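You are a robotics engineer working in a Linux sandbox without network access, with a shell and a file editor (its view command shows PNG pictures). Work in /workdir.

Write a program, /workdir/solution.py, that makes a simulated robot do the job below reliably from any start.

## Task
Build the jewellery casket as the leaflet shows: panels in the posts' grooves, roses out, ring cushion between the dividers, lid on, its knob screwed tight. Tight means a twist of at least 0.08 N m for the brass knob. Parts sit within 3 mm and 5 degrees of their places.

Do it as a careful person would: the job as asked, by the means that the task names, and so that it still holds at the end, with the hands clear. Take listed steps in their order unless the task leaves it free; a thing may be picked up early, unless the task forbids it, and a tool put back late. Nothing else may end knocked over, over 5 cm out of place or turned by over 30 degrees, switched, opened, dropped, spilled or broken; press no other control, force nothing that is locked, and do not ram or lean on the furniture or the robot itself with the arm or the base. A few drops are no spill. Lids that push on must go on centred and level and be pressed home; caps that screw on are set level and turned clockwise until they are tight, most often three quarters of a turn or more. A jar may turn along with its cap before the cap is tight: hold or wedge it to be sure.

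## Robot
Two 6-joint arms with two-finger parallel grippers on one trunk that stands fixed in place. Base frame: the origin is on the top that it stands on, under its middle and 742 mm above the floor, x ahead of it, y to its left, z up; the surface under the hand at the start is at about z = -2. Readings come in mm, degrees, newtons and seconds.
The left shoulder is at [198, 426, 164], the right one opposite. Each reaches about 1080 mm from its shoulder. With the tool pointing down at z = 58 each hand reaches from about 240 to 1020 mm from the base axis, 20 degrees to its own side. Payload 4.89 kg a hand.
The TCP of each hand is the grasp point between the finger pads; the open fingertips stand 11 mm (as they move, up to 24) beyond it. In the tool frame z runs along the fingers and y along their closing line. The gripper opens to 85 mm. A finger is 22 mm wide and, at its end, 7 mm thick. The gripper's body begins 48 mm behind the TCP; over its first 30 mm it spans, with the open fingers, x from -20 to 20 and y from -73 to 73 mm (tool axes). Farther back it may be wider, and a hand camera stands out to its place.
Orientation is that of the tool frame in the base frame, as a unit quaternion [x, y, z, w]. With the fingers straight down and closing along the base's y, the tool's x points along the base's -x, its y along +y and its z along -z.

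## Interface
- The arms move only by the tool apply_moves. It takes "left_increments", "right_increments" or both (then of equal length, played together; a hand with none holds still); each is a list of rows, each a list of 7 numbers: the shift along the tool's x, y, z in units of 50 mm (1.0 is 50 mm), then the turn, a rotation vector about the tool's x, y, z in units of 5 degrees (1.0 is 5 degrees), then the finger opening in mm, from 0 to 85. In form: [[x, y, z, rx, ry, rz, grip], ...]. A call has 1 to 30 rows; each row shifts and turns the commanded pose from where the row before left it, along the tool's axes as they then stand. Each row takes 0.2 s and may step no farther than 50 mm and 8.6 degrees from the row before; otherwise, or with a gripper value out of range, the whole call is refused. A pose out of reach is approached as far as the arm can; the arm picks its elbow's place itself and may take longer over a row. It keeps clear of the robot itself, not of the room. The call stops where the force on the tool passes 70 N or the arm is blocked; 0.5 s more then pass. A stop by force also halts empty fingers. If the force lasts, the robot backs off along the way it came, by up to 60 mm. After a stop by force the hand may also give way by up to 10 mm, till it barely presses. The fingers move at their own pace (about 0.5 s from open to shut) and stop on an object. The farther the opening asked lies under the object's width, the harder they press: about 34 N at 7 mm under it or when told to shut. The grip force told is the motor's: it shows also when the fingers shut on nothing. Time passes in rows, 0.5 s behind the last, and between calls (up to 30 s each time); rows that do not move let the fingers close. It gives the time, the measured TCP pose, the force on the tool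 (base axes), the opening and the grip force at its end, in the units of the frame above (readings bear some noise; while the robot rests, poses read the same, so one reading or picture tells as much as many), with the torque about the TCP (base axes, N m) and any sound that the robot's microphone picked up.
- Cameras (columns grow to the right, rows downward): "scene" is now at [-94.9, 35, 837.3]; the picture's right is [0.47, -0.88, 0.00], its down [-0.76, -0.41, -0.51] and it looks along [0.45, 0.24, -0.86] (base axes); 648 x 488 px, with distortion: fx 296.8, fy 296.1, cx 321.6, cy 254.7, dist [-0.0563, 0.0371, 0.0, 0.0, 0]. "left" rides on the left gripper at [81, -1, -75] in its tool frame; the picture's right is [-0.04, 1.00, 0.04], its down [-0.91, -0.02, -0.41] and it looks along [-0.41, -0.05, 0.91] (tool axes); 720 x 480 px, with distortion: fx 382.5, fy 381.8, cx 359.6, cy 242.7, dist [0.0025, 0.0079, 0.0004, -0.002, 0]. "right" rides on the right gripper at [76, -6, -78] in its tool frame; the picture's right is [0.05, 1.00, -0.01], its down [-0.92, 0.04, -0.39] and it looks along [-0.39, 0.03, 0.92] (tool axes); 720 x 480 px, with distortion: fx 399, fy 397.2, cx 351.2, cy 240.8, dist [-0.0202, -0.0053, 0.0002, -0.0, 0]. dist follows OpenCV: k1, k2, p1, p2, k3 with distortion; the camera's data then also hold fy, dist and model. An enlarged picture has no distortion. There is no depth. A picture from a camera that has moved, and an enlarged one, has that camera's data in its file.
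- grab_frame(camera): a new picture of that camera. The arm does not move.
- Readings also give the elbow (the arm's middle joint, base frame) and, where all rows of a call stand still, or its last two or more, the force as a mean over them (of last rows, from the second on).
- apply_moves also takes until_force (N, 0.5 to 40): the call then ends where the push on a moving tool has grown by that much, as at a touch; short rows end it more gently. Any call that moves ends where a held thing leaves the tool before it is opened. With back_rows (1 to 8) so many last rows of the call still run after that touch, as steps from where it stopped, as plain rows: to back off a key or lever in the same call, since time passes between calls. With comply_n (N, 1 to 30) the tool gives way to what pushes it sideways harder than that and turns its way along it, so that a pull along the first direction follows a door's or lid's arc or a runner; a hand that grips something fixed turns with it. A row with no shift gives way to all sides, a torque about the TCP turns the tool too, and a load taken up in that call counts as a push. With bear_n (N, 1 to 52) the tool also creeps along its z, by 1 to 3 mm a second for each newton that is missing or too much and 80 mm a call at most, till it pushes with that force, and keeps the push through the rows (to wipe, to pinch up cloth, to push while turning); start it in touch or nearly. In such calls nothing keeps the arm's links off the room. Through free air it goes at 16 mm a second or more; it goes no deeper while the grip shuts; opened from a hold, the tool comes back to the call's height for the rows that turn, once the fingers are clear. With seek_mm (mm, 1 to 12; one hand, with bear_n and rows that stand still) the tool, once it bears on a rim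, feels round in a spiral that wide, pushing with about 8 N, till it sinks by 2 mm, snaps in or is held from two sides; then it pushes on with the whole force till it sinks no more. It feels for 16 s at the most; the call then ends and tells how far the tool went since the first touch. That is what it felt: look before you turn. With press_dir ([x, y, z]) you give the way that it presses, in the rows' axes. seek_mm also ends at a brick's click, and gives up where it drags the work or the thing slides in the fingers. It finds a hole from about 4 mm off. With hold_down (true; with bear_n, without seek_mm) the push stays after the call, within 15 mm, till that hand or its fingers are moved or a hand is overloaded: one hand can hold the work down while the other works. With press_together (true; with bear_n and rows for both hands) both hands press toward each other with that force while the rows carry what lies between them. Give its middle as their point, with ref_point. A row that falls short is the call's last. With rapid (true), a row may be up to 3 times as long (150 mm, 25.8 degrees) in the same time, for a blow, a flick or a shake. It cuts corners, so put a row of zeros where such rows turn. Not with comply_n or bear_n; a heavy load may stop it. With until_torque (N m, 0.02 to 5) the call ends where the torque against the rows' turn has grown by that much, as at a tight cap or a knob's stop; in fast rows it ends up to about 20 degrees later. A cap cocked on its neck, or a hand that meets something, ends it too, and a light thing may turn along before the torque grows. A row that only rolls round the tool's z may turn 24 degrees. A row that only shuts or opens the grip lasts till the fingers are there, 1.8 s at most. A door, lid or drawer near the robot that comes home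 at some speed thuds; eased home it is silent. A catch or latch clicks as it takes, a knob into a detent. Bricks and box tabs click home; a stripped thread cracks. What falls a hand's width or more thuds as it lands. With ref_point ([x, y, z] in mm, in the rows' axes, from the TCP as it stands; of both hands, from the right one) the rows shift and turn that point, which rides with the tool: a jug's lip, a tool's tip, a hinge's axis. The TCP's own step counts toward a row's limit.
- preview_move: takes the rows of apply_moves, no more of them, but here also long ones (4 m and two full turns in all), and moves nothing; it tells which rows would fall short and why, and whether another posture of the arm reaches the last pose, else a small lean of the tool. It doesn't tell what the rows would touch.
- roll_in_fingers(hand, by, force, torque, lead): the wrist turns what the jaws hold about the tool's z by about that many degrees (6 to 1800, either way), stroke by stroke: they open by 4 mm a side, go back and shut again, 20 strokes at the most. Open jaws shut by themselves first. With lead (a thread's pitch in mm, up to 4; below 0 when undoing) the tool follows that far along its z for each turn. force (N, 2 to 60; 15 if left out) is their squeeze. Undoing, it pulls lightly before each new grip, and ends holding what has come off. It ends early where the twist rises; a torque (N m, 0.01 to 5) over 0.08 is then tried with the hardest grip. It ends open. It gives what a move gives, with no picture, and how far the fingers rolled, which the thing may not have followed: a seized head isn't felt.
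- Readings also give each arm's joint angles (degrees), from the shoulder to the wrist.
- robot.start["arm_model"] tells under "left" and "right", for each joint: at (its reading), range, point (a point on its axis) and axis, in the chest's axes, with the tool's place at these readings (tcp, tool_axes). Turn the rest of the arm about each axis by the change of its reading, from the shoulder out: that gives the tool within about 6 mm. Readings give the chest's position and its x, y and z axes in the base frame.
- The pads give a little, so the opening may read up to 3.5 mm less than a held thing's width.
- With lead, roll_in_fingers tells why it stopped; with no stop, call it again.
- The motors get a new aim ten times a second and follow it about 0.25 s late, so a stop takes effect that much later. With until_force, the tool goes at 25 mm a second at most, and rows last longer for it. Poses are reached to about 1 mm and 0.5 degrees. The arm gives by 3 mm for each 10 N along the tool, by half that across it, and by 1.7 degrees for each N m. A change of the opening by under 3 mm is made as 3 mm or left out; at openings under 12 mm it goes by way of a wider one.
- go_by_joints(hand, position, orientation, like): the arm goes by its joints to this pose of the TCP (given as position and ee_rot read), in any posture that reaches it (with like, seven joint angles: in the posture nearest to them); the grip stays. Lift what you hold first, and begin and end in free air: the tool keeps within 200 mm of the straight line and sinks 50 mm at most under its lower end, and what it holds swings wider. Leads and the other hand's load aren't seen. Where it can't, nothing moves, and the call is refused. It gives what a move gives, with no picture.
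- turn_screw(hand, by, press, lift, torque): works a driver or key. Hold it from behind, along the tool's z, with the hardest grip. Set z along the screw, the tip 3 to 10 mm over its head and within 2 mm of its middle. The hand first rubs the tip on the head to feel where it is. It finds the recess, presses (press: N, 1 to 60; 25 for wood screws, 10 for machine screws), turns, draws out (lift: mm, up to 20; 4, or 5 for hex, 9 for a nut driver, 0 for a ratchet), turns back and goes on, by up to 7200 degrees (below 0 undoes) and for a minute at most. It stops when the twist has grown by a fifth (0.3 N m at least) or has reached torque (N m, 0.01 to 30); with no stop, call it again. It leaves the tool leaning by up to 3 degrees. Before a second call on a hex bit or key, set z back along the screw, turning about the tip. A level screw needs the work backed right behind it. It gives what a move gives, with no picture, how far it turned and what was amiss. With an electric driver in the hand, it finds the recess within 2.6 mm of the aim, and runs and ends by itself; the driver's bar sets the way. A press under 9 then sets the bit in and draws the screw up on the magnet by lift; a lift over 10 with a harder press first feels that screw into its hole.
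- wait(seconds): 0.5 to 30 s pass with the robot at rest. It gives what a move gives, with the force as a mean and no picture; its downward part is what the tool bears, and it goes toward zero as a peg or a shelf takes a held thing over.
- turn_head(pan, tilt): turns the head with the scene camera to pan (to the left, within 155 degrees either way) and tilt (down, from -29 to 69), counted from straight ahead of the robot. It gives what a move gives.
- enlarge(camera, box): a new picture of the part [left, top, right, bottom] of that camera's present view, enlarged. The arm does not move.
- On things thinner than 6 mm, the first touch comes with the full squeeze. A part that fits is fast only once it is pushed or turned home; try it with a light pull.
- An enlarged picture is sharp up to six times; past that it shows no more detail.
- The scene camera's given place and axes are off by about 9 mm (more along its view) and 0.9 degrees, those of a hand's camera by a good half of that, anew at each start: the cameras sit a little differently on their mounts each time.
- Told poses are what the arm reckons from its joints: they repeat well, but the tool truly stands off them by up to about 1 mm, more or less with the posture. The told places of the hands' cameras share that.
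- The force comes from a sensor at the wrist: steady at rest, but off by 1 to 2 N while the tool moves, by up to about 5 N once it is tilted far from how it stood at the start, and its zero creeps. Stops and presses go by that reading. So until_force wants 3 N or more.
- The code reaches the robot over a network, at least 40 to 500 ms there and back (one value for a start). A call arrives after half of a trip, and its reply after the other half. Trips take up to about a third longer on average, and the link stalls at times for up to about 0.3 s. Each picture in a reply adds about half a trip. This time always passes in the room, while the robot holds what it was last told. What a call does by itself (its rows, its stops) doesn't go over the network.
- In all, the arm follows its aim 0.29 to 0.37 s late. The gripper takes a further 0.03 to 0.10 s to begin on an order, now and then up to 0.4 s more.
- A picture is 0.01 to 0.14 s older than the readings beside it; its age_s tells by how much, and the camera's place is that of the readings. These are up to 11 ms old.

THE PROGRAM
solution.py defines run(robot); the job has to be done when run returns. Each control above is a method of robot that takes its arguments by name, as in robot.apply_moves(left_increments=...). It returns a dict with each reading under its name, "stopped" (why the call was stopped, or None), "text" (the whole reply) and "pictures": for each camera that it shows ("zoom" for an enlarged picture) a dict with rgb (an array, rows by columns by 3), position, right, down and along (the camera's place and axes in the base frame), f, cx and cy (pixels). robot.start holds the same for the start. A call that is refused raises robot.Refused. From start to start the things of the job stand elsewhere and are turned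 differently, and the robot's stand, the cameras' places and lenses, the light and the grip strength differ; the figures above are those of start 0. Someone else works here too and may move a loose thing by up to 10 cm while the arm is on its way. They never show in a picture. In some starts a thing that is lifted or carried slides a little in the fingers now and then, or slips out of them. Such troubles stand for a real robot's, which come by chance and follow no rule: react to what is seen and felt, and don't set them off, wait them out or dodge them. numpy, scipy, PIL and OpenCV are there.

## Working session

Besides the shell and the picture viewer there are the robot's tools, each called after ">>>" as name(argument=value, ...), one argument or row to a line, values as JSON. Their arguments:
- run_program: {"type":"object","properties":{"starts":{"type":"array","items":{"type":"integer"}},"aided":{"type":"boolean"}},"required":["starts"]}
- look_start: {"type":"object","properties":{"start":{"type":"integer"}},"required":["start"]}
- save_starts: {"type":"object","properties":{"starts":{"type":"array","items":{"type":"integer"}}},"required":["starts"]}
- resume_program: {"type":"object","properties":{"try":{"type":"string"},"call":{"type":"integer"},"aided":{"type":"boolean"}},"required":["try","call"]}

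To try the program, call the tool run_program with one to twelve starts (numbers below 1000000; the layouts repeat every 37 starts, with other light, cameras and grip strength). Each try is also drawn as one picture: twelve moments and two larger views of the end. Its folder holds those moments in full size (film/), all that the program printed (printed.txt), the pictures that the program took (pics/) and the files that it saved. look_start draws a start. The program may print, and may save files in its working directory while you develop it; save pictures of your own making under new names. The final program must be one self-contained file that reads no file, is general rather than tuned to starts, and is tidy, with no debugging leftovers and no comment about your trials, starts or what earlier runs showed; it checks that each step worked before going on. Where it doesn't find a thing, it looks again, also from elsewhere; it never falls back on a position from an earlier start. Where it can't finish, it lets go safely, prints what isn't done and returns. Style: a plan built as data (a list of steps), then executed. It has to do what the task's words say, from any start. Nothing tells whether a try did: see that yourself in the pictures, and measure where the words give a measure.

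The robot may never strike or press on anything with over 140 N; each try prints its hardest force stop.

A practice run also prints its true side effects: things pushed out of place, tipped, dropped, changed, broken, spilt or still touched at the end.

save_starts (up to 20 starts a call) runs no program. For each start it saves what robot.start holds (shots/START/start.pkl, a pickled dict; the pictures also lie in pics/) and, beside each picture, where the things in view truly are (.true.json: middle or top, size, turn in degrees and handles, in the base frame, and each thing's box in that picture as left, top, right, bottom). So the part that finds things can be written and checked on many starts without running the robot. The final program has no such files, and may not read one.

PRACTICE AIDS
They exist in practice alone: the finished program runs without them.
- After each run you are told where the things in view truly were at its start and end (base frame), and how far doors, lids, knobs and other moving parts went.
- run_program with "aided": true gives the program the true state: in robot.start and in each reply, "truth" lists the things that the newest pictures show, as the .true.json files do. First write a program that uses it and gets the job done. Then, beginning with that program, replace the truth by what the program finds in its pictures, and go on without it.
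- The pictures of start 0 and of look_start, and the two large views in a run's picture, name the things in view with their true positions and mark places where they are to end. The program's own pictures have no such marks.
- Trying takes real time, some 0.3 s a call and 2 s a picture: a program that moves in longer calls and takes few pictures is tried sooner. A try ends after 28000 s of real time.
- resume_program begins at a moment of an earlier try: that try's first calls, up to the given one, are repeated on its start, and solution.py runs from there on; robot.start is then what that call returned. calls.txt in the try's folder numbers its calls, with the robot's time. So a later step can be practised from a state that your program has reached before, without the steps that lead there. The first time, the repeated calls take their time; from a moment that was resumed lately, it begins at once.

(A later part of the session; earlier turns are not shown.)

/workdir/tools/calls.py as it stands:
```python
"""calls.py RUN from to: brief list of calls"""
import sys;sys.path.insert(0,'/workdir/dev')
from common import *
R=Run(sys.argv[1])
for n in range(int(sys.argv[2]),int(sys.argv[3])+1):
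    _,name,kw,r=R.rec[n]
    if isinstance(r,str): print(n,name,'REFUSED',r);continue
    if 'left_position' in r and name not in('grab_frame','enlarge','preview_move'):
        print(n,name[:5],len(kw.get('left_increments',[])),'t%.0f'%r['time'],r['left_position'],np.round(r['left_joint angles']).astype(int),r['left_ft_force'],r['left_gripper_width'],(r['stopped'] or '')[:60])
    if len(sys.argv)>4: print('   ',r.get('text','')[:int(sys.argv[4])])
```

```bash
cd /workdir && cat src/60_bench.py
```

```text
# ---------------------------------------------------------------------------- planning

@dataclass
class Handling:
    """How a kind of part is held. Of each list, the first choice is the best."""
    width: float       # what the fingers span
    yaws: tuple        # headings of the tool's x on the part
    depths: tuple      # how far the fingertips reach below the part's top
    slides: tuple      # shifts of the fingers along the tool's x
    pitches: tuple     # leans of the tool about its closing line
    spares: tuple      # how much wider than the part the fingers open
    tops: tuple = ((0, 0, 0),)    # the turns that bring other faces of the part to the top


@dataclass
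class Joint:
    """How a kind of part goes into its seat."""
    guides: tuple      # the kinds of part that set its place along its x and along its y
    play: tuple        # how far off it may be along these and still go in
    entry: float       # how far it sinks from the seat's mouth
    above: float       # the height over the seat from which it comes down
    touch: float       # the force that tells that it has missed the mouth
    lead: float = 0    # how much lower one end is held, so that it goes in first


def both_ways(*values):
    return (0,) + tuple(sign * value for value in values for sign in (1, -1))


ALL_ROUND = tuple(range(0, 360, 30))
HANDLING = {
    "post": Handling(17.8, (0, 90, 180, 270), (24,), both_ways(4, 8), both_ways(8, 15, 30, 45), (16, 9)),
    "long panel": Handling(3.9, (0, 180), (28, 20, 14, 9), both_ways(15, 30, 45), both_ways(15, 30), (14, 9)),
    "short panel": Handling(3.9, (0, 180), (28, 20, 14, 9), both_ways(13, 26), both_ways(15, 30), (14, 9)),
    "divider": Handling(3.9, (0, 180), (18, 14, 10), both_ways(13, 26), both_ways(15, 30), (14, 9)),
    "cushion": Handling(36.6, (90, 270), (10,), (0,), both_ways(8, 15, 30), (14, 9)),
    "lid": Handling(STUD, ALL_ROUND, (-0.8,), (0,), (0,), (12,)),
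    "knob": Handling(23.8, ALL_ROUND, (15,), (0,), both_ways(15, 30), (16, 9)),
}
FACES = ((90, 0, 0), (-90, 0, 0))
RESCUE = {    # further ways to hold a part that has fallen
    "post": Handling(17.8, (0, 90, 180, 270), (24, 16, 34, 44), both_ways(4, 8, 12), both_ways(*range(30, 106, 15)), (14, 7)),
    "long panel": Handling(49.5, (0, 180), (8, 5, 4, 3), both_ways(15, 30, 45, 60), both_ways(15, 30), (12, 7), FACES),
    "short panel": Handling(49.5, (0, 180), (8, 5, 4, 3), (12, -12, 24, -24, 36, -36), both_ways(15, 30), (12, 7), FACES),
    "divider": Handling(33.7, (0, 180), (8, 5, 4, 3), (12, -12, 24, -24, 36, -36), both_ways(15, 30), (12, 7), FACES),
    "cushion": Handling(29.5, (90, 270), (18, 12), (22, -22, 34, -34), both_ways(15, 30), (14, 9), ((0, 90, 0), (0, -90, 0))),
    "knob": Handling(23.8, (0, 90, 180, 270), (19, 25, 30), both_ways(4, 8), both_ways(*range(30, 151, 15)), (14, 7)),
}
JOINTS = {
    "post": Joint(("plinth", "plinth"), (0.5, 0.5), TENON_LENGTH, 35, 3.5),
    "long panel": Joint(("post", "post"), (0.9, 0.5), 49.6, 72, 2.0, 5.0),
    "short panel": Joint(("post", "post"), (0.8, 0.5), 49.6, 72, 2.5, 5.0),
    "divider": Joint(("long panel", "plinth"), (1.2, 0.35), 6.3, 64, 2.5, 3.0),
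    "cushion": Joint(("divider", "long panel"), (1.2, 1.5), 27.4, 58, 3.0),
    "lid": Joint(("short panel", "long panel"), (0.8, 0.8), LID_PLUG, 30, 2.5),
    "knob": Joint(("lid", "lid"), (0.5, 0.5), STUD_LENGTH, 30, 3.0),
}
PAD = 11.0    # from the fingertips to the middle of what the pads hold
HAND_POINTS = np.vstack([box.skin(14) for box in HAND_BOXES])


@cache
def hand_points(opening):
    return np.vstack([HAND_POINTS] + [box.skin(6) for box in finger_boxes(opening)])


@dataclass
class Grasp:
    pose: np.ndarray    # of the tool, in the part's frame
    width: float
    opening: float
    pitch: float
    cost: float


def grasps_of(part):
    for how in [HANDLING[part.kind]] + ([RESCUE[part.kind]] if part.fallen else []):
        width = how.width * part.shape.scale
        tops = [shift(z=part.size[2] / 2) @ way @ shift(z=abs(way[:3, 2] @ part.size) / 2) for way in map(turn, how.tops)]
        for top, yaw, depth, slide, pitch in itertools.product(tops, how.yaws, how.depths, how.slides, how.pitches):
            pad = top @ turn(Z, yaw) @ shift(slide, 0, PAD - depth * part.shape.scale) @ turn(X, 180)
            pose = pad @ turn(Y, pitch) @ shift(z=PAD - tip_reach(width))
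            cost = abs(pitch) / (20 if part.fallen else 10) + abs(slide) / 15 + 5 * abs(1 - depth / how.depths[0])
            for spare in how.spares:
                yield Grasp(pose, width, width + spare, pitch, cost + (how.spares[0] - spare) / 8)


@dataclass(eq=False)
class Seat:
    """A place in the casket: the poses that are right for it, in the plinth's frame, and its part."""
    kind: str
    poses: list
    part: Part = None


class Mouth:
    """Where an opening may lie, sideways of where it was seen, as the pecks at it have shown."""
    GRID = np.stack(np.meshgrid(*[np.linspace(-3, 3, 61)] * 2), -1)

    def __init__(self, play):
        self.play = play
        self.belief = (1 + length(self.GRID) ** 2 / 0.6) ** -2.5

    def admits(self, offset):
        return ramp(self.play - np.abs(self.GRID - offset), -0.15, 0.15).prod(-1)

    def learn(self, offset, entered):
        chance = 0.01 + 0.9 * self.admits(offset)
        self.belief *= chance if entered else 1 - chance
        self.belief /= self.belief.sum()

    def best(self):
        odds = cv2.filter2D(self.belief, -1, self.admits(0), borderType=cv2.BORDER_CONSTANT)
        return self.GRID[np.unravel_index(odds.argmax(), odds.shape)]


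@dataclass
class Move:
    """Takes a part to the goal pose: its seat, or with no seat a free spot where it stands upright."""
    part: Part
    grasp: Grasp
    goal: np.ndarray
    seat: Seat
    cost: float


class Bench:
    """What is known of the work board and the things on it."""

    def __init__(self, board, scale):
        self.board, self.scale, self.front = board, scale, heading(-board[:3, 1])
        self.shapes = {kind: shape_of(kind, scale) for kind in SIZE}
        self.plinth = self.part("plinth", board)
        self.seats = [Seat(kind, poses) for kind in HANDLING for poses in seats_of(kind, self.scale)]
        self.loose, self.lost = [], []    # the parts yet to be put in; those that went missing
        self.fittings = [Box(board @ shift(x * self.scale, y * self.scale), np.array([w / 2, d / 2, h]) * self.scale)
                         for x, y, w, d, h in FITTINGS]
        self.middle = board @ shift(*np.multiply(BOARD_MIDDLE, self.scale))
        self.half = np.multiply(BOARD, self.scale / 2)
        leaflet = self.middle @ shift(0, self.half[1] + 14, -BOARD_THICKNESS) @ turn(X, -25)
        self.surroundings = [Box.between((-900, -900, -100), (900, 900, -BOARD_THICKNESS)).moved(board),
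                             Box.between((*-self.half, -100), (*self.half, 0)).moved(self.middle),
                             Box.between((-340, 0, 0), (340, 150, 305)).moved(leaflet)]

    def part(self, kind, pose=None):
        return Part(kind, self.shapes[kind], pose)

    def placed(self, *kinds):
        return [seat.part for seat in self.seats if seat.part and seat.kind in (kinds or HANDLING)]

    def free_seats(self, kind):
        return [seat for seat in self.seats if seat.kind == kind and not seat.part]

    def parts(self, but=None):
        return [part for part in [self.plinth] + self.placed() + self.loose if part is not but]

    def boxes(self, but=None):
        return self.fittings + [box for part in self.parts(but) for box in part.boxes()]

    def place_in(self, seat, pose):
        """Of the poses that are right for the seat, the one that is nearest to this pose."""
        return min(self.plinth.pose @ seat.poses, key=lambda right: apart(right, pose)[1])

    def seat_under(self, part):
        """The free seat that the part has entered, or None."""
        for seat in self.free_seats(part.kind):
            right = self.place_in(seat, part.pose)
            offset = part.middle - part.at(right).middle
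            if length(offset[:2]) < 5 and -4 < offset[2] < JOINTS[part.kind].entry and apart(right, part.pose)[1] < 20:
                return seat
        return None

    def book(self, part):
        """Books the part as in place if it is; the knob need only stand on its stud."""
        if seat := self.seat_under(part):
            right = self.place_in(seat, part.pose)
            offset, angle = part.middle - part.at(right).middle, apart(right, part.pose)[1]
            log("INSPECT", part.kind, six_of(inverse(right) @ part.pose))  #DEV
            if part.tilt < 6 if part.kind == "knob" else length(offset) < 2.7 and angle < 4.5:
                seat.part = part
                self.loose.remove(part)
        return part not in self.loose

    def missing(self, kind):
        return len(self.free_seats(kind)) - sum(part.kind == kind for part in self.loose)

    def track(self, views, starts, windows):
        """Follows the casket if it has been pushed: from these starts, its edges are fitted as one."""
        casket = Shape(self.scale)
        for part in [self.plinth] + self.placed():
            casket.add(part.shape, inverse(self.plinth.pose) @ part.pose)
        others = [box for part in self.loose for box in part.boxes()]
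        fit = max(fit_edges(Part("plinth", casket, start), views, others, LEVEL, windows) for start in starts)
        log("track %.2f" % fit.score, six_of(inverse(self.plinth.pose) @ fit.pose))  #DEV
        if fit.score > 0.35:
            self.move_casket(fit.pose)

    def update(self, views):
        """Brings all up to date by views of the whole board."""
        pushed = find_plinth(Chart(self.plinth.pose, (460, 400), 2.0), views, self.scale)
        self.track(views, [self.plinth.pose] + ([] if pushed is None else [pushed]), (4.0, 2.0, 1.0, 0.5))
        for part in list(self.loose):
            fit = fit_edges(part, nearest(views, part.middle), self.boxes(part), ANY_WAY, (2.5, 1.2, 0.6))
            log("recheck", part.kind, "%.2f" % fit.score, six_of(inverse(part.pose) @ fit.pose))  #DEV
            if fit.score > 0.55:
                part.pose = fit.pose
            else:
                self.forget(part)
        self.search(views)
        if not any(map(self.missing, HANDLING)):
            self.check_seats(views)

    def check_seats(self, views):
        """Frees the seats that are seen to have lost their parts."""
        for seat in self.seats:
            if seat.part in (self.placed("lid", "knob") or self.placed()):
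                near, others = nearest(views, seat.part.middle), self.boxes(seat.part)
                if sum(view.shows(seat.part.top[None], others)[0] for view in near) >= 3:
                    fit = fit_edges(seat.part, near, others, ANY_WAY, (2.5, 1.2, 0.6))
                    log("reseat", seat.kind, "%.2f" % fit.score)  #DEV
                    if fit.score < 0.52:
                        self.lost.append(seat.part)
                        seat.part = None

    def forget(self, part):
        self.loose.remove(part)
        self.lost.append(part)

    def search(self, views):
        """Finds the missing parts: first those that stand on the board, then the others."""
        if self.missing("lid"):
            chart = Chart(raised(self.middle, LID_REST), (800, 440), 2.0)
            if (pose := find_lid(chart, views, self.scale, self.plinth.boxes())) is not None:
                fit = fit_edges(self.part("lid", pose), views, (), ANY_WAY, (4.0, 2.0, 1.0, 0.5))
                log("lid", P(fit.pose), fit.score)  #DEV
                if fit.score > 0.55:
                    self.loose.append(self.part("lid", fit.pose))
        chart = Chart(self.middle @ shift(y=-25), 2 * self.half + (140, 80))
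        for kind in ("cushion", "post", "long panel", "short panel", "divider", "knob"):
            if count := self.missing(kind):
                known = [box for part in self.parts() for box in part.boxes()]
                self.loose += find_standing(chart, views, self.part(kind), count, known)
        if any(map(self.missing, HANDLING)):
            self.find_fallen(chart, views)
        for part in self.loose:
            if part.kind in BOARDS + ("cushion",):
                part.pose = self.right_way_round(part, views)
            if part.kind == "knob" and part.fallen:
                part.pose = frame(part.pose[:3, 3], part.pose[:3, 2], Z)

    def find_fallen(self, chart, views):
        sketches = [Sketch(view) for view in views]
        region = Box.between((0, 0, -BOARD_THICKNESS), (*chart.cells, 100)).moved(chart.pose)
        edges = edges_in_space(sketches, region, self.boxes() + self.surroundings[2:])
        guesses = [guess for kind in filter(self.missing, HANDLING) for guess in itertools.islice(
            (each for each in fallen_guesses(self.part(kind), chart, sketches, edges) if self.credible(each, views)), 36)]
        while guesses:
            others = self.boxes()
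            fits = [fit_any_turn(guess, nearest(views, guess.middle), others, ANY_WAY, (3.0, 1.5, 0.7)) for guess in guesses]
            ranked = sorted(zip(fits, guesses), key=lambda pair: -pair[0].score - pair[1].size[0] / 600)
            guesses = [guess.at(fit.pose) for fit, guess in ranked if fit.score > 0.5 and self.credible(guess.at(fit.pose), views)]
            log("fallen", [(g.kind, round(float(f.score), 2), g.at(f.pose).middle.round().astype(int).tolist(), round(g.at(f.pose).tilt)) for f, g in ranked if self.credible(g.at(f.pose), views)][:1])  #DEV
            self.loose += guesses[:1]
            guesses = [guess for guess in guesses[1:] if self.missing(guess.kind) and self.credible(guess, views)]

    def credible(self, part, views):
        """Whether there is room for the part where it is thought to lie, and the board does not show there."""
        body = part.body.moved(part.pose)
        core = Box(body.pose, np.maximum(body.half - 3.5, 0.1)).skin(6)
        room = np.min([box.distance(core) for box in self.boxes()], 0)
        if room.min() < -0.5 or np.median(room) < 1.2 or core[:, 2].min() < self.board[2, 3] - BOARD_THICKNESS:
            return False
        colour, least = (brassy, 0.6) if part.kind == "knob" else (unlike_board, 0.8)
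        return colour_at(core, nearest(views, part.middle), colour).mean() > least

    def right_way_round(self, part, views):
        """Of the poses with the same outline: one with the roses where they are seen, and
        upright or else least turned from how the part last stood."""
        middle = shift(z=part.size[2] / 2)
        poses = part.pose @ middle @ FLIPS @ inverse(middle)
        if part.kind in PANELS:
            poses = poses[int(rose_side(part, views, self.boxes(part)) < 0)::2]
        lost = [other for other in self.lost if other.kind == part.kind and other.tilt < 45 < part.tilt < 135]
        if not lost:
            return max(poses, key=lambda pose: pose[2, 2])
        last = min(lost, key=lambda other: length((other.middle - part.middle)[:2]))
        return min(poses, key=lambda pose: apart(last.pose, pose)[1])

    def guide(self, kind, point):
        """The nearest part of this kind in the casket, and the pose that is right for it."""
        if kind == "plinth":
            return self.plinth, self.plinth.pose
        seats = [seat for seat in self.seats if seat.kind == kind]
        seat = min(seats, key=lambda seat: length(seat.part.middle - point))
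        return seat.part, self.place_in(seat, seat.part.pose)

    def contacts(self, move):
        """The corners of the part's foot at the seat's mouth, each with an axis and its guide there."""
        joint = JOINTS[move.part.kind]
        corners = np.c_[SQUARE * move.part.size[:2] / 2, np.full(4, joint.entry * self.scale)]
        return [(corner, axis, *self.guide(kind, carry(move.goal, corner)))
                for axis, kind in zip((X, Y), joint.guides) for corner in corners]

    def fitting_pose(self, move):
        """The pose in the seat that lies midway between the guides as they stand."""
        goal, rows, offsets = self.place_in(move.seat, move.goal), [], []
        for corner, axis, guide, right in self.contacts(move):
            offsets.append((carry(inverse(goal) @ guide.pose @ inverse(right) @ goal, corner) - corner) @ axis)
            rows.append([*axis[:2], np.radians(np.cross(corner, axis)[2])])
        x, y, yaw = np.linalg.lstsq(rows, offsets, rcond=None)[0]
        log("fitting", x, y, yaw, np.array(offsets))  #DEV
        return goal @ shift(x, y) @ turn(Z, yaw)

    def move_casket(self, pose):
        change = pose @ inverse(self.plinth.pose)
        for part in [self.plinth] + self.placed():
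            part.pose = trued(change @ part.pose)

    def overhang(self, point):
        """How far a point lies beyond the board's rim, where unknown things may stand."""
        return max(0, (np.abs(carry(inverse(self.middle), point)[:2]) - self.half).max())

    def awkwardness(self, arm, tool, opening, obstacles):
        """The cost of bringing the hand down to this pose; infinite if it cannot be done."""
        if tool[2, 2] > -0.2 or abs(tool[2, 1]) > 0.78 or not all(arm.reaches(raised(tool, up)) for up in (0, 90)):
            return np.inf
        points = [carry(backed(tool, up), hand_points(round(opening))) for up in (-1, 15)]
        room = clearance(np.vstack(points), obstacles, 6.0)
        if room < 0:
            return np.inf
        camera = carry(tool, (108, 0, -62))
        cramped = max(0, 270 - length((camera - arm.shoulder)[:2]))
        return ((6 - room) ** 2 / 6 + cramped / 40 + (self.overhang(camera) + self.overhang(carry(tool, -150 * Z))) / 25
                + abs(arm.roll(tool)) / 300 + angle_between(tool[:3, 2], -Z) ** 2 / 1500)

    def picks(self, arm, part, others=()):
        """The better grasps by which the part can be taken from where it is, the best first."""
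        obstacles = self.boxes(part) + self.surroundings + list(others)
        grasps, least = [], np.inf
        for grasp in sorted(grasps_of(part), key=lambda grasp: grasp.cost):
            if grasp.cost > least + 2.5:
                break
            tool = part.pose @ grasp.pose
            grasp.cost += 8 * abs(tool[2, 1]) + self.awkwardness(arm, tool, grasp.opening, obstacles)
            if grasp.cost < np.inf and (grasp.cost >= least or arm.can_reach(tool)):
                least = min(least, grasp.cost)
                grasps.append(grasp)
        return sorted(grasps, key=lambda grasp: grasp.cost)

    def moves_to_seat(self, arm, part, grasps):
        obstacles = self.boxes(part) + self.surroundings
        short = {"cushion": 14, "lid": 2}.get(part.kind, 0)
        steepest = {"post": 30, "knob": 0}.get(part.kind, 15)
        for grasp in [grasp for grasp in grasps if abs(grasp.pitch) <= steepest][:24]:
            for seat in self.free_seats(part.kind):
                for goal in self.plinth.pose @ seat.poses:
                    tool = raised(goal @ grasp.pose, short)
                    swing = abs(arm.roll(tool) - arm.roll(part.pose @ grasp.pose))
                    outward = length(carry(inverse(self.plinth.pose) @ tool, 80 * X)[:2])
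                    cost = self.awkwardness(arm, tool, grasp.width + 10, obstacles)
                    yield Move(part, grasp, goal, seat, grasp.cost + cost + swing / 400 + outward / 100)

    def free_spots(self, arm, part, rest):
        """Poses in which the part can rest like this on the board and be taken again, the roomiest first."""
        obstacles, skin = self.boxes(part), part.at(np.eye(4)).hull().skin(8)
        grid = itertools.product(*[np.arange(25 - half, half - 25, 15) for half in self.half])
        places = carry(self.middle, [(x, y, 5) for x, y in grid])
        places = places[np.abs(length((places - arm.shoulder)[:, :2]) - 520) < 260]
        room = np.min([box.distance(places) for box in obstacles], 0)
        merit = np.minimum(room, 70 if part.fallen else 45) - length(places - part.middle) / 40
        for place in places[np.argsort(-merit)[:120]]:
            for yaw in ALL_ROUND:
                pose = shift(*place - 5 * Z) @ turn(Z, heading(self.board[:3, 0]) + yaw) @ rest
                points = carry(pose, skin)
                if clearance(points, obstacles) > 12 and not any(map(self.overhang, part.at(pose).hull().corners())):
                    yield pose

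    def moves_aside(self, arm, part, grasps, rest=np.eye(4)):
        obstacles = self.boxes(part) + self.surroundings
        grasps = [grasp for grasp in grasps if carry(rest @ grasp.pose, hand_points(round(grasp.opening)))[:, 2].min() > 1]
        moves = (Move(part, grasp, goal, None,
                      grasp.cost + self.awkwardness(arm, goal @ grasp.pose, grasp.opening, obstacles))
                 for goal in (self.free_spots(arm, part, rest) if grasps else ()) for grasp in grasps[:8])
        return itertools.islice((move for move in moves if move.cost < np.inf), 150)

    def plan(self, arm, parts):
        """The best move of one of these parts: to a seat, or else to where it can be gripped anew."""
        picks = [(part, grasps) for part in parts if (grasps := self.picks(arm, part))]
        for planner in (self.moves_to_seat, self.moves_aside):
            if move := best_of(arm, [move for part, grasps in picks for move in planner(arm, part, grasps)]):
                return move
        raise Trouble("there is no room to grip the " + parts[0].kind)

    def lay_out(self, arm, part, grasps):
        """A move that lays a post or the knob on its side where it can then be stood up, or None."""
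        sides = [shift(-part.size[2] / 2, 0, part.size[0] / 2) @ turn(Y, 90) @ turn(Z, roll) for roll in range(0, 360, 90)]
        moves = [move for side in sides for move in self.moves_aside(arm, part, grasps, side)]
        for move in moves:
            move.cost += angle_between(move.goal[:2, 2], move.goal[:2, 3] - arm.shoulder[:2]) / 90
        for move in sorted(moves, key=lambda move: move.cost)[:30]:
            laid = part.at(move.goal)
            if best_of(arm, [move]) and best_of(arm, self.moves_aside(arm, laid, self.picks(arm, laid))):
                return move
        return None


def best_of(arm, moves):
    """The cheapest of the moves that the arm can make, or None."""
    for move in sorted(moves, key=lambda move: move.cost)[:40]:
        ends = (pose @ move.grasp.pose for pose in (move.part.pose, move.goal))
        if move.cost < np.inf and all(map(arm.can_reach, ends)):
            return move
    return None
```

```bash
cd /workdir && cat runs/019_start194/printed.txt; grep -n "STEP\|TROUBLE\|STOPPED\|SOUND\|ASIDE" runs/019_start194/log.txt | cut -c1-200 | head -100
```

```text
slide the long panels into the grooves, roses out: the arm stopped: stopped in row 5 (left hand): the held thing left the tool; the commanded pose is now the measured one
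start the knob on its stud: the fingers did not close on the knob
stand up what lies: the arm stopped: stopped in row 17 (left hand): the held thing left the tool; the commanded pose is now the measured one
start the knob on its stud: no knob stands ready
start the knob on its stud: no knob stands ready
start the knob on its stud: no knob stands ready
stand up what lies: the arm stopped: stopped in row 5 (left hand): the held thing left the tool; the commanded pose is now the measured one
start the knob on its stud: the knob is not where it was thought to be
start the knob on its stud: no knob stands ready
stand up what lies: the arm stopped: stopped in row 3 (left hand): the held thing left the tool; the commanded pose is now the measured one
stand up what lies: the fingers did not close on the knob
stand up what lies: the arm stopped: stopped in row 4 (left hand): the held thing left the tool; the commanded pose is now the measured one
start the knob on its stud: no knob stands ready
24:[101 131] ==== STEP 1 survey
55:[101 131] ==== STEP 2 post
81:[156 224] ==== STEP 3 post
105:[214 313] ==== STEP 4 post
129:[266 400] ==== STEP 5 post
154:[314 474] ==== STEP 6 long panel
180:[364 558] ==== STEP 7 long panel
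191:[391 598] STOPPED stopped in row 5 (left hand): the held thing left the tool; the commanded pose is now the measured one
192:[391 598] TROUBLE the arm stopped: stopped in row 5 (left hand): the held thing left the tool; the commanded pose is now the measured one
196:[441 654] ==== STEP 8 survey
216:[441 654] ==== STEP 9 long panel
242:[492 752] ==== STEP 10 short panel
268:[545 840] ==== STEP 11 short panel
294:[595 923] ==== STEP 12 divider
321:[652 1019] ==== STEP 13 divider
348:[703 1105] ==== STEP 14 cushion
375:[751 1186] ==== STEP 15 lid
398:[795 1251] ==== STEP 16 knob
407:[821 1281] TROUBLE the fingers did not close on the knob
410:[870 1335] ==== STEP 17 survey
428:[870 1335] ==== STEP 18 rescue knob
429:[875 1335] ASIDE knob (194.6 121.5 12.5 yaw 171.4 tilt 68.8) pitch -30 cost 6.3 (174.1 136.4 5.9 yaw 40.4 tilt 0.0)
436:[890 1392] STOPPED stopped in row 17 (left hand): the held thing left the tool; the commanded pose is now the measured one
437:[890 1392] TROUBLE the arm stopped: stopped in row 17 (left hand): the held thing left the tool; the commanded pose is now the measured one
441:[940 1447] ==== STEP 19 survey
458:[940 1447] ==== STEP 20 rescue knob
499:[982 1447] ==== STEP 21 knob
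500:[982 1447] TROUBLE no knob stands ready
502:[1029 1538] ==== STEP 22 survey
508:[1029 1538] ==== STEP 23 rescue knob
540:[1064 1538] ==== STEP 24 knob
541:[1064 1538] TROUBLE no knob stands ready
543:[1111 1610] ==== STEP 25 survey
549:[1111 1610] ==== STEP 26 rescue knob
591:[1156 1610] ==== STEP 27 knob
592:[1156 1610] TROUBLE no knob stands ready
594:[1203 1684] ==== STEP 28 survey
600:[1203 1684] ==== STEP 29 rescue knob
612:[1227 1684] ASIDE knob (215.2 98.5 31.2 yaw -77.2 tilt 179.6) pitch 150 cost 16.7 (160.8 125.1 17.5 yaw -23.1 tilt 90.0)
619:[1242 1733] STOPPED stopped in row 5 (left hand): the held thing left the tool; the commanded pose is now the measured one
620:[1242 1733] TROUBLE the arm stopped: stopped in row 5 (left hand): the held thing left the tool; the commanded pose is now the measured one
624:[1292 1790] ==== STEP 30 survey
642:[1292 1790] ==== STEP 31 knob
648:[1310 1832] TROUBLE the knob is not where it was thought to be
651:[1359 1887] ==== STEP 32 survey
669:[1359 1887] ==== STEP 33 rescue knob
700:[1394 1887] ==== STEP 34 knob
701:[1394 1887] TROUBLE no knob stands ready
703:[1441 1975] ==== STEP 35 survey
709:[1441 1975] ==== STEP 36 rescue knob
721:[1465 1975] ASIDE knob (221.0 96.8 31.4 yaw -66.4 tilt 179.5) pitch 150 cost 16.6 (160.8 125.1 17.5 yaw -23.1 tilt 90.0)
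726:[1477 2019] STOPPED stopped in row 3 (left hand): the held thing left the tool; the commanded pose is now the measured one
727:[1477 2019] TROUBLE the arm stopped: stopped in row 3 (left hand): the held thing left the tool; the commanded pose is now the measured one
730:[1526 2076] ==== STEP 37 survey
736:[1526 2076] ==== STEP 38 rescue knob
747:[1549 2076] ASIDE knob (220.7 96.8 31.6 yaw -74.9 tilt 179.6) pitch 150 cost 16.4 (160.8 125.1 17.5 yaw -23.1 tilt 90.0)
753:[1561 2118] TROUBLE the fingers did not close on the knob
756:[1610 2175] ==== STEP 39 survey
774:[1610 2175] ==== STEP 40 rescue knob
795:[1651 2175] ASIDE knob (219.5 99.0 31.3 yaw 72.8 tilt 179.8) pitch 150 cost 16.4 (160.8 125.1 17.5 yaw 130.4 tilt 90.0)
802:[1665 2244] STOPPED stopped in row 4 (left hand): the held thing left the tool; the commanded pose is now the measured one
803:[1665 2244] TROUBLE the arm stopped: stopped in row 4 (left hand): the held thing left the tool; the commanded pose is now the measured one
807:[1715 2300] ==== STEP 41 survey
825:[1715 2300] ==== STEP 42 rescue knob
862:[1755 2300] ==== STEP 43 knob
863:[1755 2300] TROUBLE no knob stands ready
865:[1802 2392] ==== STEP 44 survey
871:[1802 2392] ==== STEP 45 rescue knob
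```

```bash
cd /workdir && sed -n 398,409p runs/019_start194/log.txt | cut -c1-200; sed -n 425,440p runs/019_start194/log.txt | cut -c1-200;  sed -n 610,622p runs/019_start194/log.txt | cut -c1-200; python tools/calls.py 019_start194 816 824 400; for r in runs/019_* runs/018_*; do echo $r $(grep -A12 "MOVE knob" $r/log.txt | grep -m1 gripped); done
```

```text
[795 1251] ==== STEP 16 knob
[803 1251] MOVE knob (144.3 133.8 6.8 yaw -141.6 tilt 0.8) pitch 0 cost 1.4 (433.2 238.7 80.3 yaw -19.6 tilt 0.1) True
[809 1261] measure lid 0.94 0.92 [-0.05 -0.07 -0.02 -0.07 -0.07 -0.02] (434.1 238.9 66.3 yaw 40.9 tilt 0.1)
[809 1261] fitting 0.799 0.514 0.52 [0.69 0.69 0.91 0.9  0.62 0.41 0.41 0.62]
[817 1271] measure knob 0.59 0.56 [-0.02  0.54  0.22 -0.01 -0.01  9.1 ] (144.7 133.4 6.1 yaw -132.5 tilt 0.0)
[817 1271] measure knob 0.75 0.75 [ 0.06 -0.38  0.05  0.02  0.01  0.  ] (144.3 133.6 6.1 yaw -132.5 tilt 0.0)
[819 1276] settle 1 0.74 [ 0.36 -0.38 -0.11  0.   -0.    0.2 ]
[820 1280] feel 32.6 of 32.1 False 4.0 [ 0.4 -0.2  0.2] [ 0.07 -0.03  0.05] [ 0.21 -0.1  -0.   -0.31]
[821 1281] gripped 14.4 [0.4 0.  0.1]
[821 1281] TROUBLE the fingers did not close on the knob
[822 1283] opened 32.4 [-0.1 -0.2  0.2]
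[825 1288] ==== PLAN 3 find the parts
[870 1335] fallen [('knob', 0.69, [206, 120, 17], 69)]
[870 1335] reseat lid 0.85
[870 1335] survey ['knob']
[870 1335] ==== STEP 18 rescue knob
[875 1335] ASIDE knob (194.6 121.5 12.5 yaw 171.4 tilt 68.8) pitch -30 cost 6.3 (174.1 136.4 5.9 yaw 40.4 tilt 0.0)
[883 1375] measure knob 0.62 0.60 [ 0.51 -0.13  0.73  0.28 -0.91  6.75] (195.1 121.6 13.2 yaw -169.7 tilt 69.7)
[883 1375] measure knob 0.68 0.68 [ 0.24  0.02  0.27 -0.29  0.44 -0.  ] (195.3 121.5 13.6 yaw -170.1 tilt 69.3)
[885 1379] settle 1 0.13 [-0.01 -0.07 -0.06 -0.11 -0.26 -0.12]
[886 1383] feel 31.4 of 31.8 False 4.0 [ 0.9  3.2 -1. ] [0.42 0.18 0.02] [ 0.22 -0.62  0.35  0.08]
[887 1384] gripped 23.2 [ 0.8  3.1 -0.9]
[888 1388] feel -15.6 of -16.0 False 5.0 [ 1.1  2.7 -2. ] [0.32 0.27 0.03] [-0.39  1.26  0.    0.  ]
[890 1392] STOPPED stopped in row 17 (left hand): the held thing left the tool; the commanded pose is now the measured one
[890 1392] TROUBLE the arm stopped: stopped in row 17 (left hand): the held thing left the tool; the commanded pose is now the measured one
[891 1394] gripped 15.1 [ 1.   1.7 -1.4]
[892 1396] opened 32.4 [ 1.1  2.1 -1.3]
[895 1400] ==== PLAN 3 find the parts
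[1221 1684] preview (139.8 110.8 30.5 yaw -139.6 tilt 135.0) left hand would fall short: row 11, 12, 13, 14 (row 11: the arm would meet the robot's body; short by 30.0 mm and 0.0 degrees; no clear pos
[1222 1684] preview (138.3 109.5 27.9 yaw 40.4 tilt 120.0) left hand would fall short: row 8, 9, 10, 11, 12, 13, 14 (row 8: the arm would meet the robot's body; short by 10.0 mm and 2.0 degrees; no cl
[1227 1684] ASIDE knob (215.2 98.5 31.2 yaw -77.2 tilt 179.6) pitch 150 cost 16.7 (160.8 125.1 17.5 yaw -23.1 tilt 90.0)
[1235 1718] measure knob 0.66 0.64 [ 0.15 -0.28 -1.12 -0.63 -0.21  9.21] (215.5 98.5 32.4 yaw -86.4 tilt 179.4)
[1235 1718] measure knob 0.64 0.64 [ 0.17  0.02 -0.1   0.06  0.1  -0.  ] (215.5 98.3 32.5 yaw -86.4 tilt 179.4)
[1237 1722] settle 1 0.77 [ 0.31 -0.27 -0.38 -0.1  -0.1  -0.  ]
[1238 1725] feel 32.8 of 32.2 False 4.0 [ 0.3  0.8 -0.3] [-0.05  0.06 -0.02] [-0.12  0.27 -0.1  -0.  ]
[1239 1728] gripped 23.2 [ 0.7  0.3 -0.2]
[1240 1731] feel -16.2 of -16.0 False 5.0 [ 0.3  0.6 -1.5] [-0.03 -0.    0.04] [-0.   -0.19  0.    0.  ]
[1242 1733] STOPPED stopped in row 5 (left hand): the held thing left the tool; the commanded pose is now the measured one
[1242 1733] TROUBLE the arm stopped: stopped in row 5 (left hand): the held thing left the tool; the commanded pose is now the measured one
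[1243 1735] gripped 14.8 [ 0.7  0.1 -0.9]
[1244 1737] opened 32.9 [ 0.7  0.5 -0.7]
    taken
    4.07 times; it has an f, cx and cy of its own
818 apply 5 t1274 [145.4, 133.3, 80.1] [ 47 -19   0 148 128  90 -86] [0.1, 0.2, 0.4] 39.1 
    time: 1274.1
left_position: [145.4, 133.3, 80.1]
left_ee_rot: [0.915, 0.404, -0.001, 0.0]
left_ft_force: [0.1, 0.2, 0.4]
left_mean force: [0.21, -0.08, 0.07]
left_moment: [-0.02, 0.04, -0.03]
left_gripper_width: 39.1
left_finger_force: 0.1
left_joint angles: [46.7, -19.3, 0.0, 147.6, 128.3, 89.9, -85.6]
left_elbow: [-41.0, 517.1, 564.9]
right_position: [459.8, -420.1, 420.2]
right_ee_rot: [0.168, 
819 apply 4 t1276 [144.3, 134.1, 72.4] [ 47 -18   0 148 130  90 -86] [0.4, -0.1, 0.1] 39.1 
    time: 1275.8
left_position: [144.3, 134.1, 72.4]
left_ee_rot: [0.916, 0.401, 0.0, 0.0]
left_ft_force: [0.4, -0.1, 0.1]
left_moment: [0.01, 0.06, -0.05]
left_gripper_width: 39.1
left_finger_force: 0.0
left_joint angles: [46.8, -18.2, 0.0, 148.5, 130.2, 90.0, -85.9]
left_elbow: [-35.9, 512.0, 567.9]
right_position: [459.8, -420.0, 420.2]
right_ee_rot: [0.168, 0.986, 0.002, 0.001]
right_ft_force: [-0
820 apply 13 t1280 [144.4, 133.8, 39.8] [ 47 -12   0 151 139  90 -85] [0.4, -0.2, 0.2] 39.1 
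    time: 1279.5
left_position: [144.4, 133.8, 39.8]
left_ee_rot: [0.914, 0.405, 0.0, 0.0]
left_ft_force: [0.4, -0.2, 0.2]
left_moment: [0.02, 0.07, -0.05]
left_gripper_width: 39.1
left_finger_force: 0.1
left_joint angles: [46.9, -11.9, 0.0, 151.4, 139.4, 90.0, -85.3]
left_elbow: [-5.1, 478.9, 579.8]
right_position: [459.8, -420.0, 420.2]
right_ee_rot: [0.168, 0.986, 0.002, 0.001]
right_ft_force: [-0.
821 apply 3 t1281 [144.3, 133.8, 39.7] [ 47 -12   0 151 139  90 -85] [0.4, 0.0, 0.1] 14.4 
    time: 1281.2
left_position: [144.3, 133.8, 39.7]
left_ee_rot: [0.914, 0.405, 0.0, 0.0]
left_ft_force: [0.4, 0.0, 0.1]
left_mean force: [0.23, -0.13, 0.07]
left_moment: [0.01, 0.07, -0.05]
left_gripper_width: 14.4
left_finger_force: 0.0
left_joint angles: [46.9, -11.9, 0.0, 151.4, 139.4, 90.0, -85.3]
left_elbow: [-5.1, 478.9, 579.8]
right_position: [459.8, -420.0, 420.2]
right_ee_rot: [0.168, 0.986
822 apply 3 t1283 [144.3, 133.8, 39.7] [ 47 -12   0 151 139  90 -85] [-0.1, -0.2, 0.2] 32.4 
    time: 1283.0
left_position: [144.3, 133.8, 39.7]
left_ee_rot: [0.914, 0.405, 0.0, 0.0]
left_ft_force: [-0.1, -0.2, 0.2]
left_mean force: [0.24, -0.13, 0.05]
left_moment: [0.02, 0.01, -0.05]
left_gripper_width: 32.4
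left_finger_force: 0.0
left_joint angles: [46.9, -11.9, 0.0, 151.4, 139.4, 90.0, -85.3]
left_elbow: [-5.1, 478.9, 579.8]
right_position: [459.8, -420.0, 420.2]
right_ee_rot: [0.168, 0.9
823 apply 8 t1286 [143.9, 133.9, 84.4] [ 47 -20   0 147 127  90 -85] [0.0, 0.2, -0.6] 32.4 
    time: 1285.5
left_position: [143.9, 133.9, 84.4]
left_ee_rot: [0.914, 0.405, 0.0, 0.0]
left_ft_force: [0.0, 0.2, -0.6]
left_mean force: [0.09, 0.08, -0.61]
left_moment: [-0.03, 0.01, -0.05]
left_gripper_width: 32.4
left_finger_force: 0.0
left_joint angles: [46.9, -20.1, 0.0, 147.2, 127.1, 90.0, -85.3]
left_elbow: [-45.0, 522.0, 563.0]
right_position: [459.8, -420.0, 420.2]
right_ee_rot: [0.168, 0.
    every row is in reach
runs/019_start185 [723 1216] gripped 23.2 [-0.4 0.9 0.9]
runs/019_start186 [818 1449] gripped 22.0 [-0.3 -0.4 -0.4]
runs/019_start187 [762 1139] gripped 22.4 [ 0.3 -0.1 0.2]
runs/019_start188 [765 998] gripped 21.9 [-1.4 0.6 -0.8]
runs/019_start189 [1233 1821] gripped 22.4 [ 0.7 -0.8 0.6]
runs/019_start190 [784 1084] gripped 22.2 [0.1 0.5 0.3]
runs/019_start191 [736 1102] gripped 23.2 [ 0.2 -1.1 0.6]
runs/019_start192 [983 1752] gripped 22.4 [-1.2 -1.3 -0.6]
runs/019_start193 [735 1011] gripped 22.1 [-0.3 -0.4 0.7]
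runs/019_start194 [821 1281] gripped 14.4 [0.4 0. 0.1]
runs/019_start195 [889 1367] gripped 23.1 [0.3 1. 0.2]
runs/019_start196 [1045 1585] gripped 12.9 [1.2 0.4 0.2]
runs/018_start10 [824 1350] gripped 22.8 [-0.2 0.3 0.6]
runs/018_start11 [805 1194] gripped 22.0 [ 0. -0.2 0.5]
runs/018_start17 [829 1153] gripped 23.2 [0.6 0.6 0.4]
runs/018_start20 [867 1119] gripped 22.5 [-0.8 1.9 3.1]
runs/018_start21 [735 1148] gripped 22.4 [0.6 0. 0.9]
runs/018_start26 [805 1074] gripped 22.4 [0.1 0.3 0.1]
runs/018_start28
runs/018_start29 [741 998] gripped 22.7 [ 0.4 -0.1 0. ]
runs/018_start31 [827 1090] gripped 23.2 [-1.1 0.8 1.1]
runs/018_start32 [735 1005] gripped 22.8 [-0.4 1.1 0.6]
runs/018_start35 [967 1520] gripped 23.6 [-0.2 0.2 0.8]
runs/018_start7 [885 1208] gripped 22.4 [-0.9 1.3 -0.3]
```

```bash
cd /workdir && cat dev/common.py dev/show.py; ls runs/019_start194 runs/019_start194/pics | head -30; ls runs/019_start194/pics | wc -l
```

```text
import sys,glob,pickle,types,json,time
sys.path.insert(0,'/workdir/dev')
import numpy as np,cv2
np.set_printoptions(suppress=True,precision=2,linewidth=170)
S=types.ModuleType('sol');sys.modules['sol']=S
for f in sorted(glob.glob('/workdir/src/[0-9]*.py')): exec(compile(open(f).read(),f,'exec'),S.__dict__)
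def draw(view,parts,others=(),crop=None,zoom=1,fing=False,gamma=.8):
    im=(255*(view.rgb[:,:,::-1]/255.)**gamma).astype(np.uint8)
    o=np.zeros(2)
    if crop is not None:
        px=view.project(np.vstack([p.hull().corners() for p in parts]));c=(px.min(0)+px.max(0))/2;h=max((px.max(0)-px.min(0)).max()/2*1.25,20)
        zoom=crop/(2*h);o=c-h;im=cv2.warpAffine(im,np.array([[zoom,0,-o[0]*zoom],[0,zoom,-o[1]*zoom]]),(crop,crop),flags=cv2.INTER_CUBIC)
    else: im=cv2.warpAffine(im,np.array([[zoom,0,0],[0,zoom,0.]]),(int(720*zoom),int(480*zoom)),flags=cv2.INTER_CUBIC)
    for p in parts:
        oth=list(others)+[b for q in parts if q is not p for b in q.boxes()]
        pts=S.outline(p,view,oth)[0]
        for q in (view.project(pts)-o)*zoom: cv2.circle(im,tuple(np.round(q*16).astype(int).tolist()),8,(0,255,0),-1,cv2.LINE_AA,4)
    if fing:
        for b in view.fingers(): cv2.polylines(im,[cv2.convexHull(np.round((view.project(b.corners())-o)*zoom).astype(np.int32))],True,(0,255,255),1)
    return im
def tile(ims,n,out='/workdir/view/a.png'):
    h=max(i.shape[0] for i in ims);w=max(i.shape[1] for i in ims)
    ims=[np.pad(i if i.ndim==3 else np.dstack([i]*3),((0,h-i.shape[0]),(0,w-i.shape[1]),(0,0))) for i in ims]
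    while len(ims)%n: ims.append(ims[0]*0)
    im=np.vstack([np.hstack(ims[i:i+n]) for i in range(0,len(ims),n)]);z=min(1,1700/im.shape[1]);cv2.imwrite(out,cv2.resize(im,None,fx=z,fy=z,interpolation=cv2.INTER_AREA))
NAMES={'corner post':'post','long rose panel':'long panel','short rose panel':'short panel','divider':'divider','ring cushion':'cushion','casket lid':'lid','brass knob':'knob','casket plinth':'plinth'}
def loadall(path):
    out=[];f=open(path,'rb')
    while True:
        try: out.append(pickle.load(f))
        except EOFError: return out
class Run:
    def __init__(s,name):
        s.dir='/workdir/runs/'+name;s.rec={r[0]:r for r in loadall(s.dir+'/rec.pkl')}
        s.files=dict(zip([n for n,r in s.rec.items() if r[1] in('grab_frame','enlarge') and isinstance(r[3],dict)][::-1],sorted(glob.glob(s.dir+'/pics/*.png'),key=lambda f:-int(f.split('/')[-1].split('_')[0]))))
        try: s.fits=loadall(s.dir+'/fits.pkl')
        except FileNotFoundError: s.fits=[]
    def picture(s,n,cam):
        p=dict(s.rec[n][3]['pictures'][cam]);p['rgb']=cv2.imread(s.files[n])[:,:,::-1].copy();return p
    def case(s,f):
        lens=S.Lens(f['mount'],f['corr'])
        return (S.Part(f['kind'],S.shape_of(f['kind'],f['scale']),f['pose']),[S.View(s.picture(*i),lens,o) for i,o in f['views']],[S.Box(b[:16].reshape(4,4).astype(float),b[16:].astype(float)) for b in f['others']])
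S.log=print;S.P=lambda T:'(%.1f %.1f %.1f yaw %.1f tilt %.1f)' % (*T[:3, 3], S.heading(T[:3, 0]), S.angle_between(T[:3, 2], S.Z))
def states(R): return loadall(R.dir+'/state.pkl')
def bench_of(st):
    B=S.Bench(st['board'],st['scale']);B.plinth.pose=st['plinth'];B.loose=[B.part(k,p) for k,p in st['loose']]
    for seat,p in zip(B.seats,st['seats']): seat.part=None if p is None else B.part(seat.kind,p)
    return B
def survey_of(name,which=-1):
    """bench and views of a survey"""
    R=Run(name);sts=states(R);sv=[s for s in sts if s.get('views')]
    if sv: st=sv[which];ids=st['views']
    else:
        ends=[int(l[1:].split()[0]) for l in open(R.dir+'/log.txt') if '] survey [' in l];n=ends[which]
        st=next(s for s in sts if s['n']>=n);ids=[((k,'left'),0.) for k in sorted(R.files) if k<=n][-15:]
    lens=S.Lens(*st['arm'][:2])
    return R,bench_of(st),[S.View(R.picture(*i),lens,o) for i,o in ids]
"""show.py RUN n[,n..] [kind]: overlays of the fits made at these calls"""
from common import *
R=Run(sys.argv[1]);ns=[int(x) for x in sys.argv[2].split(',')];ims=[]
for f in R.fits:
    if f['n'] in ns and (len(sys.argv)<4 or sys.argv[3] in f['kind']):
        part,views,others=R.case(f);ims+=[draw(v,[part.at(f['out'])],others) for v in views];print(f['n'],f['tag'],f['kind'],round(f['score'],2))
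tile(ims[:9],min(3,len(ims)) if len(ims)!=4 else 2)
runs/019_start194:
calls.txt
film
film.png
fits.pkl
log.txt
pics
printed.txt
rec.pkl
solution.py
state.pkl

runs/019_start194/pics:
000_left.json
000_left.png
000_right.json
000_right.png
000_scene.json
000_scene.png
007_left.json
007_left.png
010_left.json
010_left.png
014_left.json
014_left.png
017_left.json
017_left.png
021_left.json
021_left.png
025_left.json
878
```

```bash
cd /workdir && python dev/show.py 019_start194 817,883,1235 knob; grep -n "TROUBLE\|STOPPED\|SOUND\|ASIDE\|MOVE knob\|fallen" runs/019_start196/log.txt | cut -c1-170; grep -n "TROUBLE\|STOPPED\|SOUND\|ASIDE\|MOVE knob\|fallen" runs/017_start29/log.txt | cut -c1-170
```

```text
817 pick.measure knob 0.59
817 pick.measure knob 0.75
883 pick.measure knob 0.62
883 pick.measure knob 0.68
1235 pick.measure knob 0.66
1235 pick.measure knob 0.64
97:[101 124] fallen [('post', 0.76, [371, 407, 30], 47)]
105:[110 124] ASIDE post (361.6 387.7 10.5 yaw -35.5 tilt 46.8) pitch -15 cost 3.5 (528.5 574.6 5.4 yaw -47.2 tilt 0.0)
220:[355 518] STOPPED stopped in row 26 (left hand): the held thing left the tool; the commanded pose is now the measured one
221:[355 518] TROUBLE the arm stopped: stopped in row 26 (left hand): the held thing left the tool; the commanded pose is now the measured one
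296:[405 574] fallen [('post', 0.74, [326, 293, 22], 106)]
329:[436 574] ASIDE post (345.3 272.8 29.8 yaw 128.5 tilt 105.6) pitch -105 cost 8.9 (426.9 398.6 13.7 yaw 159.4 tilt 90.0)
407:[500 710] fallen [('post', 0.74, [448, 419, 15], 90)]
417:[505 710] ASIDE post (427.2 398.6 14.5 yaw -85.6 tilt 89.6) pitch 60 cost 9.2 (438.1 429.4 5.4 yaw 12.8 tilt 0.0)
682:[1026 1555] MOVE knob (151.8 171.4 6.7 yaw -126.7 tilt 0.8) pitch 0 cost 1.5 (421.5 263.9 76.2 yaw 12.8 tilt 0.1) True
690:[1045 1585] TROUBLE the fingers did not close on the knob
699:[1094 1636] fallen [('knob', 0.62, [199, 116, 18], 180)]
721:[1126 1636] ASIDE knob (199.5 115.8 30.1 yaw -140.0 tilt 179.8) pitch 150 cost 20.0 (160.1 151.2 16.5 yaw -137.2 tilt 90.0)
736:[1191 1769] fallen [('knob', 0.59, [150, 142, 17], 88)]
744:[1200 1769] ASIDE knob (158.8 150.2 16.3 yaw 43.5 tilt 88.5) pitch 60 cost 16.4 (141.2 154.0 5.4 yaw -47.2 tilt 0.0)
751:[1216 1825] STOPPED stopped in row 5 (left hand): the held thing left the tool; the commanded pose is now the measured one
752:[1216 1825] TROUBLE the arm stopped: stopped in row 5 (left hand): the held thing left the tool; the commanded pose is now the measured one
762:[1266 1877] fallen [('knob', 0.66, [135, 196, 18], 179)]
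778:[1289 1877] ASIDE knob (134.5 196.1 30.2 yaw -23.1 tilt 179.2) pitch -120 cost 17.1 (182.1 171.6 16.5 yaw -20.6 tilt 90.0)
793:[1354 2003] fallen [('knob', 0.57, [171, 162, 17], 88)]
805:[1368 2003] ASIDE knob (180.2 169.9 16.9 yaw 41.3 tilt 87.8) pitch 60 cost 13.6 (163.2 174.4 5.4 yaw -47.2 tilt 0.0)
822:[1439 2117] MOVE knob (163.4 174.4 6.6 yaw -141.2 tilt 0.4) pitch 0 cost 1.6 (421.4 263.8 76.7 yaw 12.7 tilt 0.2) True
403:[757 960] MOVE knob (138.4 124.8 0.5 yaw -134.7 tilt 0.5) pitch 0 cost 1.1 (399.9 284.1 72.6 yaw -69.5 tilt 0.0) True
411:[775 984] TROUBLE the fingers did not close on the knob
420:[822 1025] TROUBLE no knob is to be seen
428:[867 1063] TROUBLE no knob is to be seen
435:[912 1102] TROUBLE no knob is to be seen
443:[957 1141] TROUBLE no knob is to be seen
451:[1002 1179] TROUBLE no knob is to be seen
```

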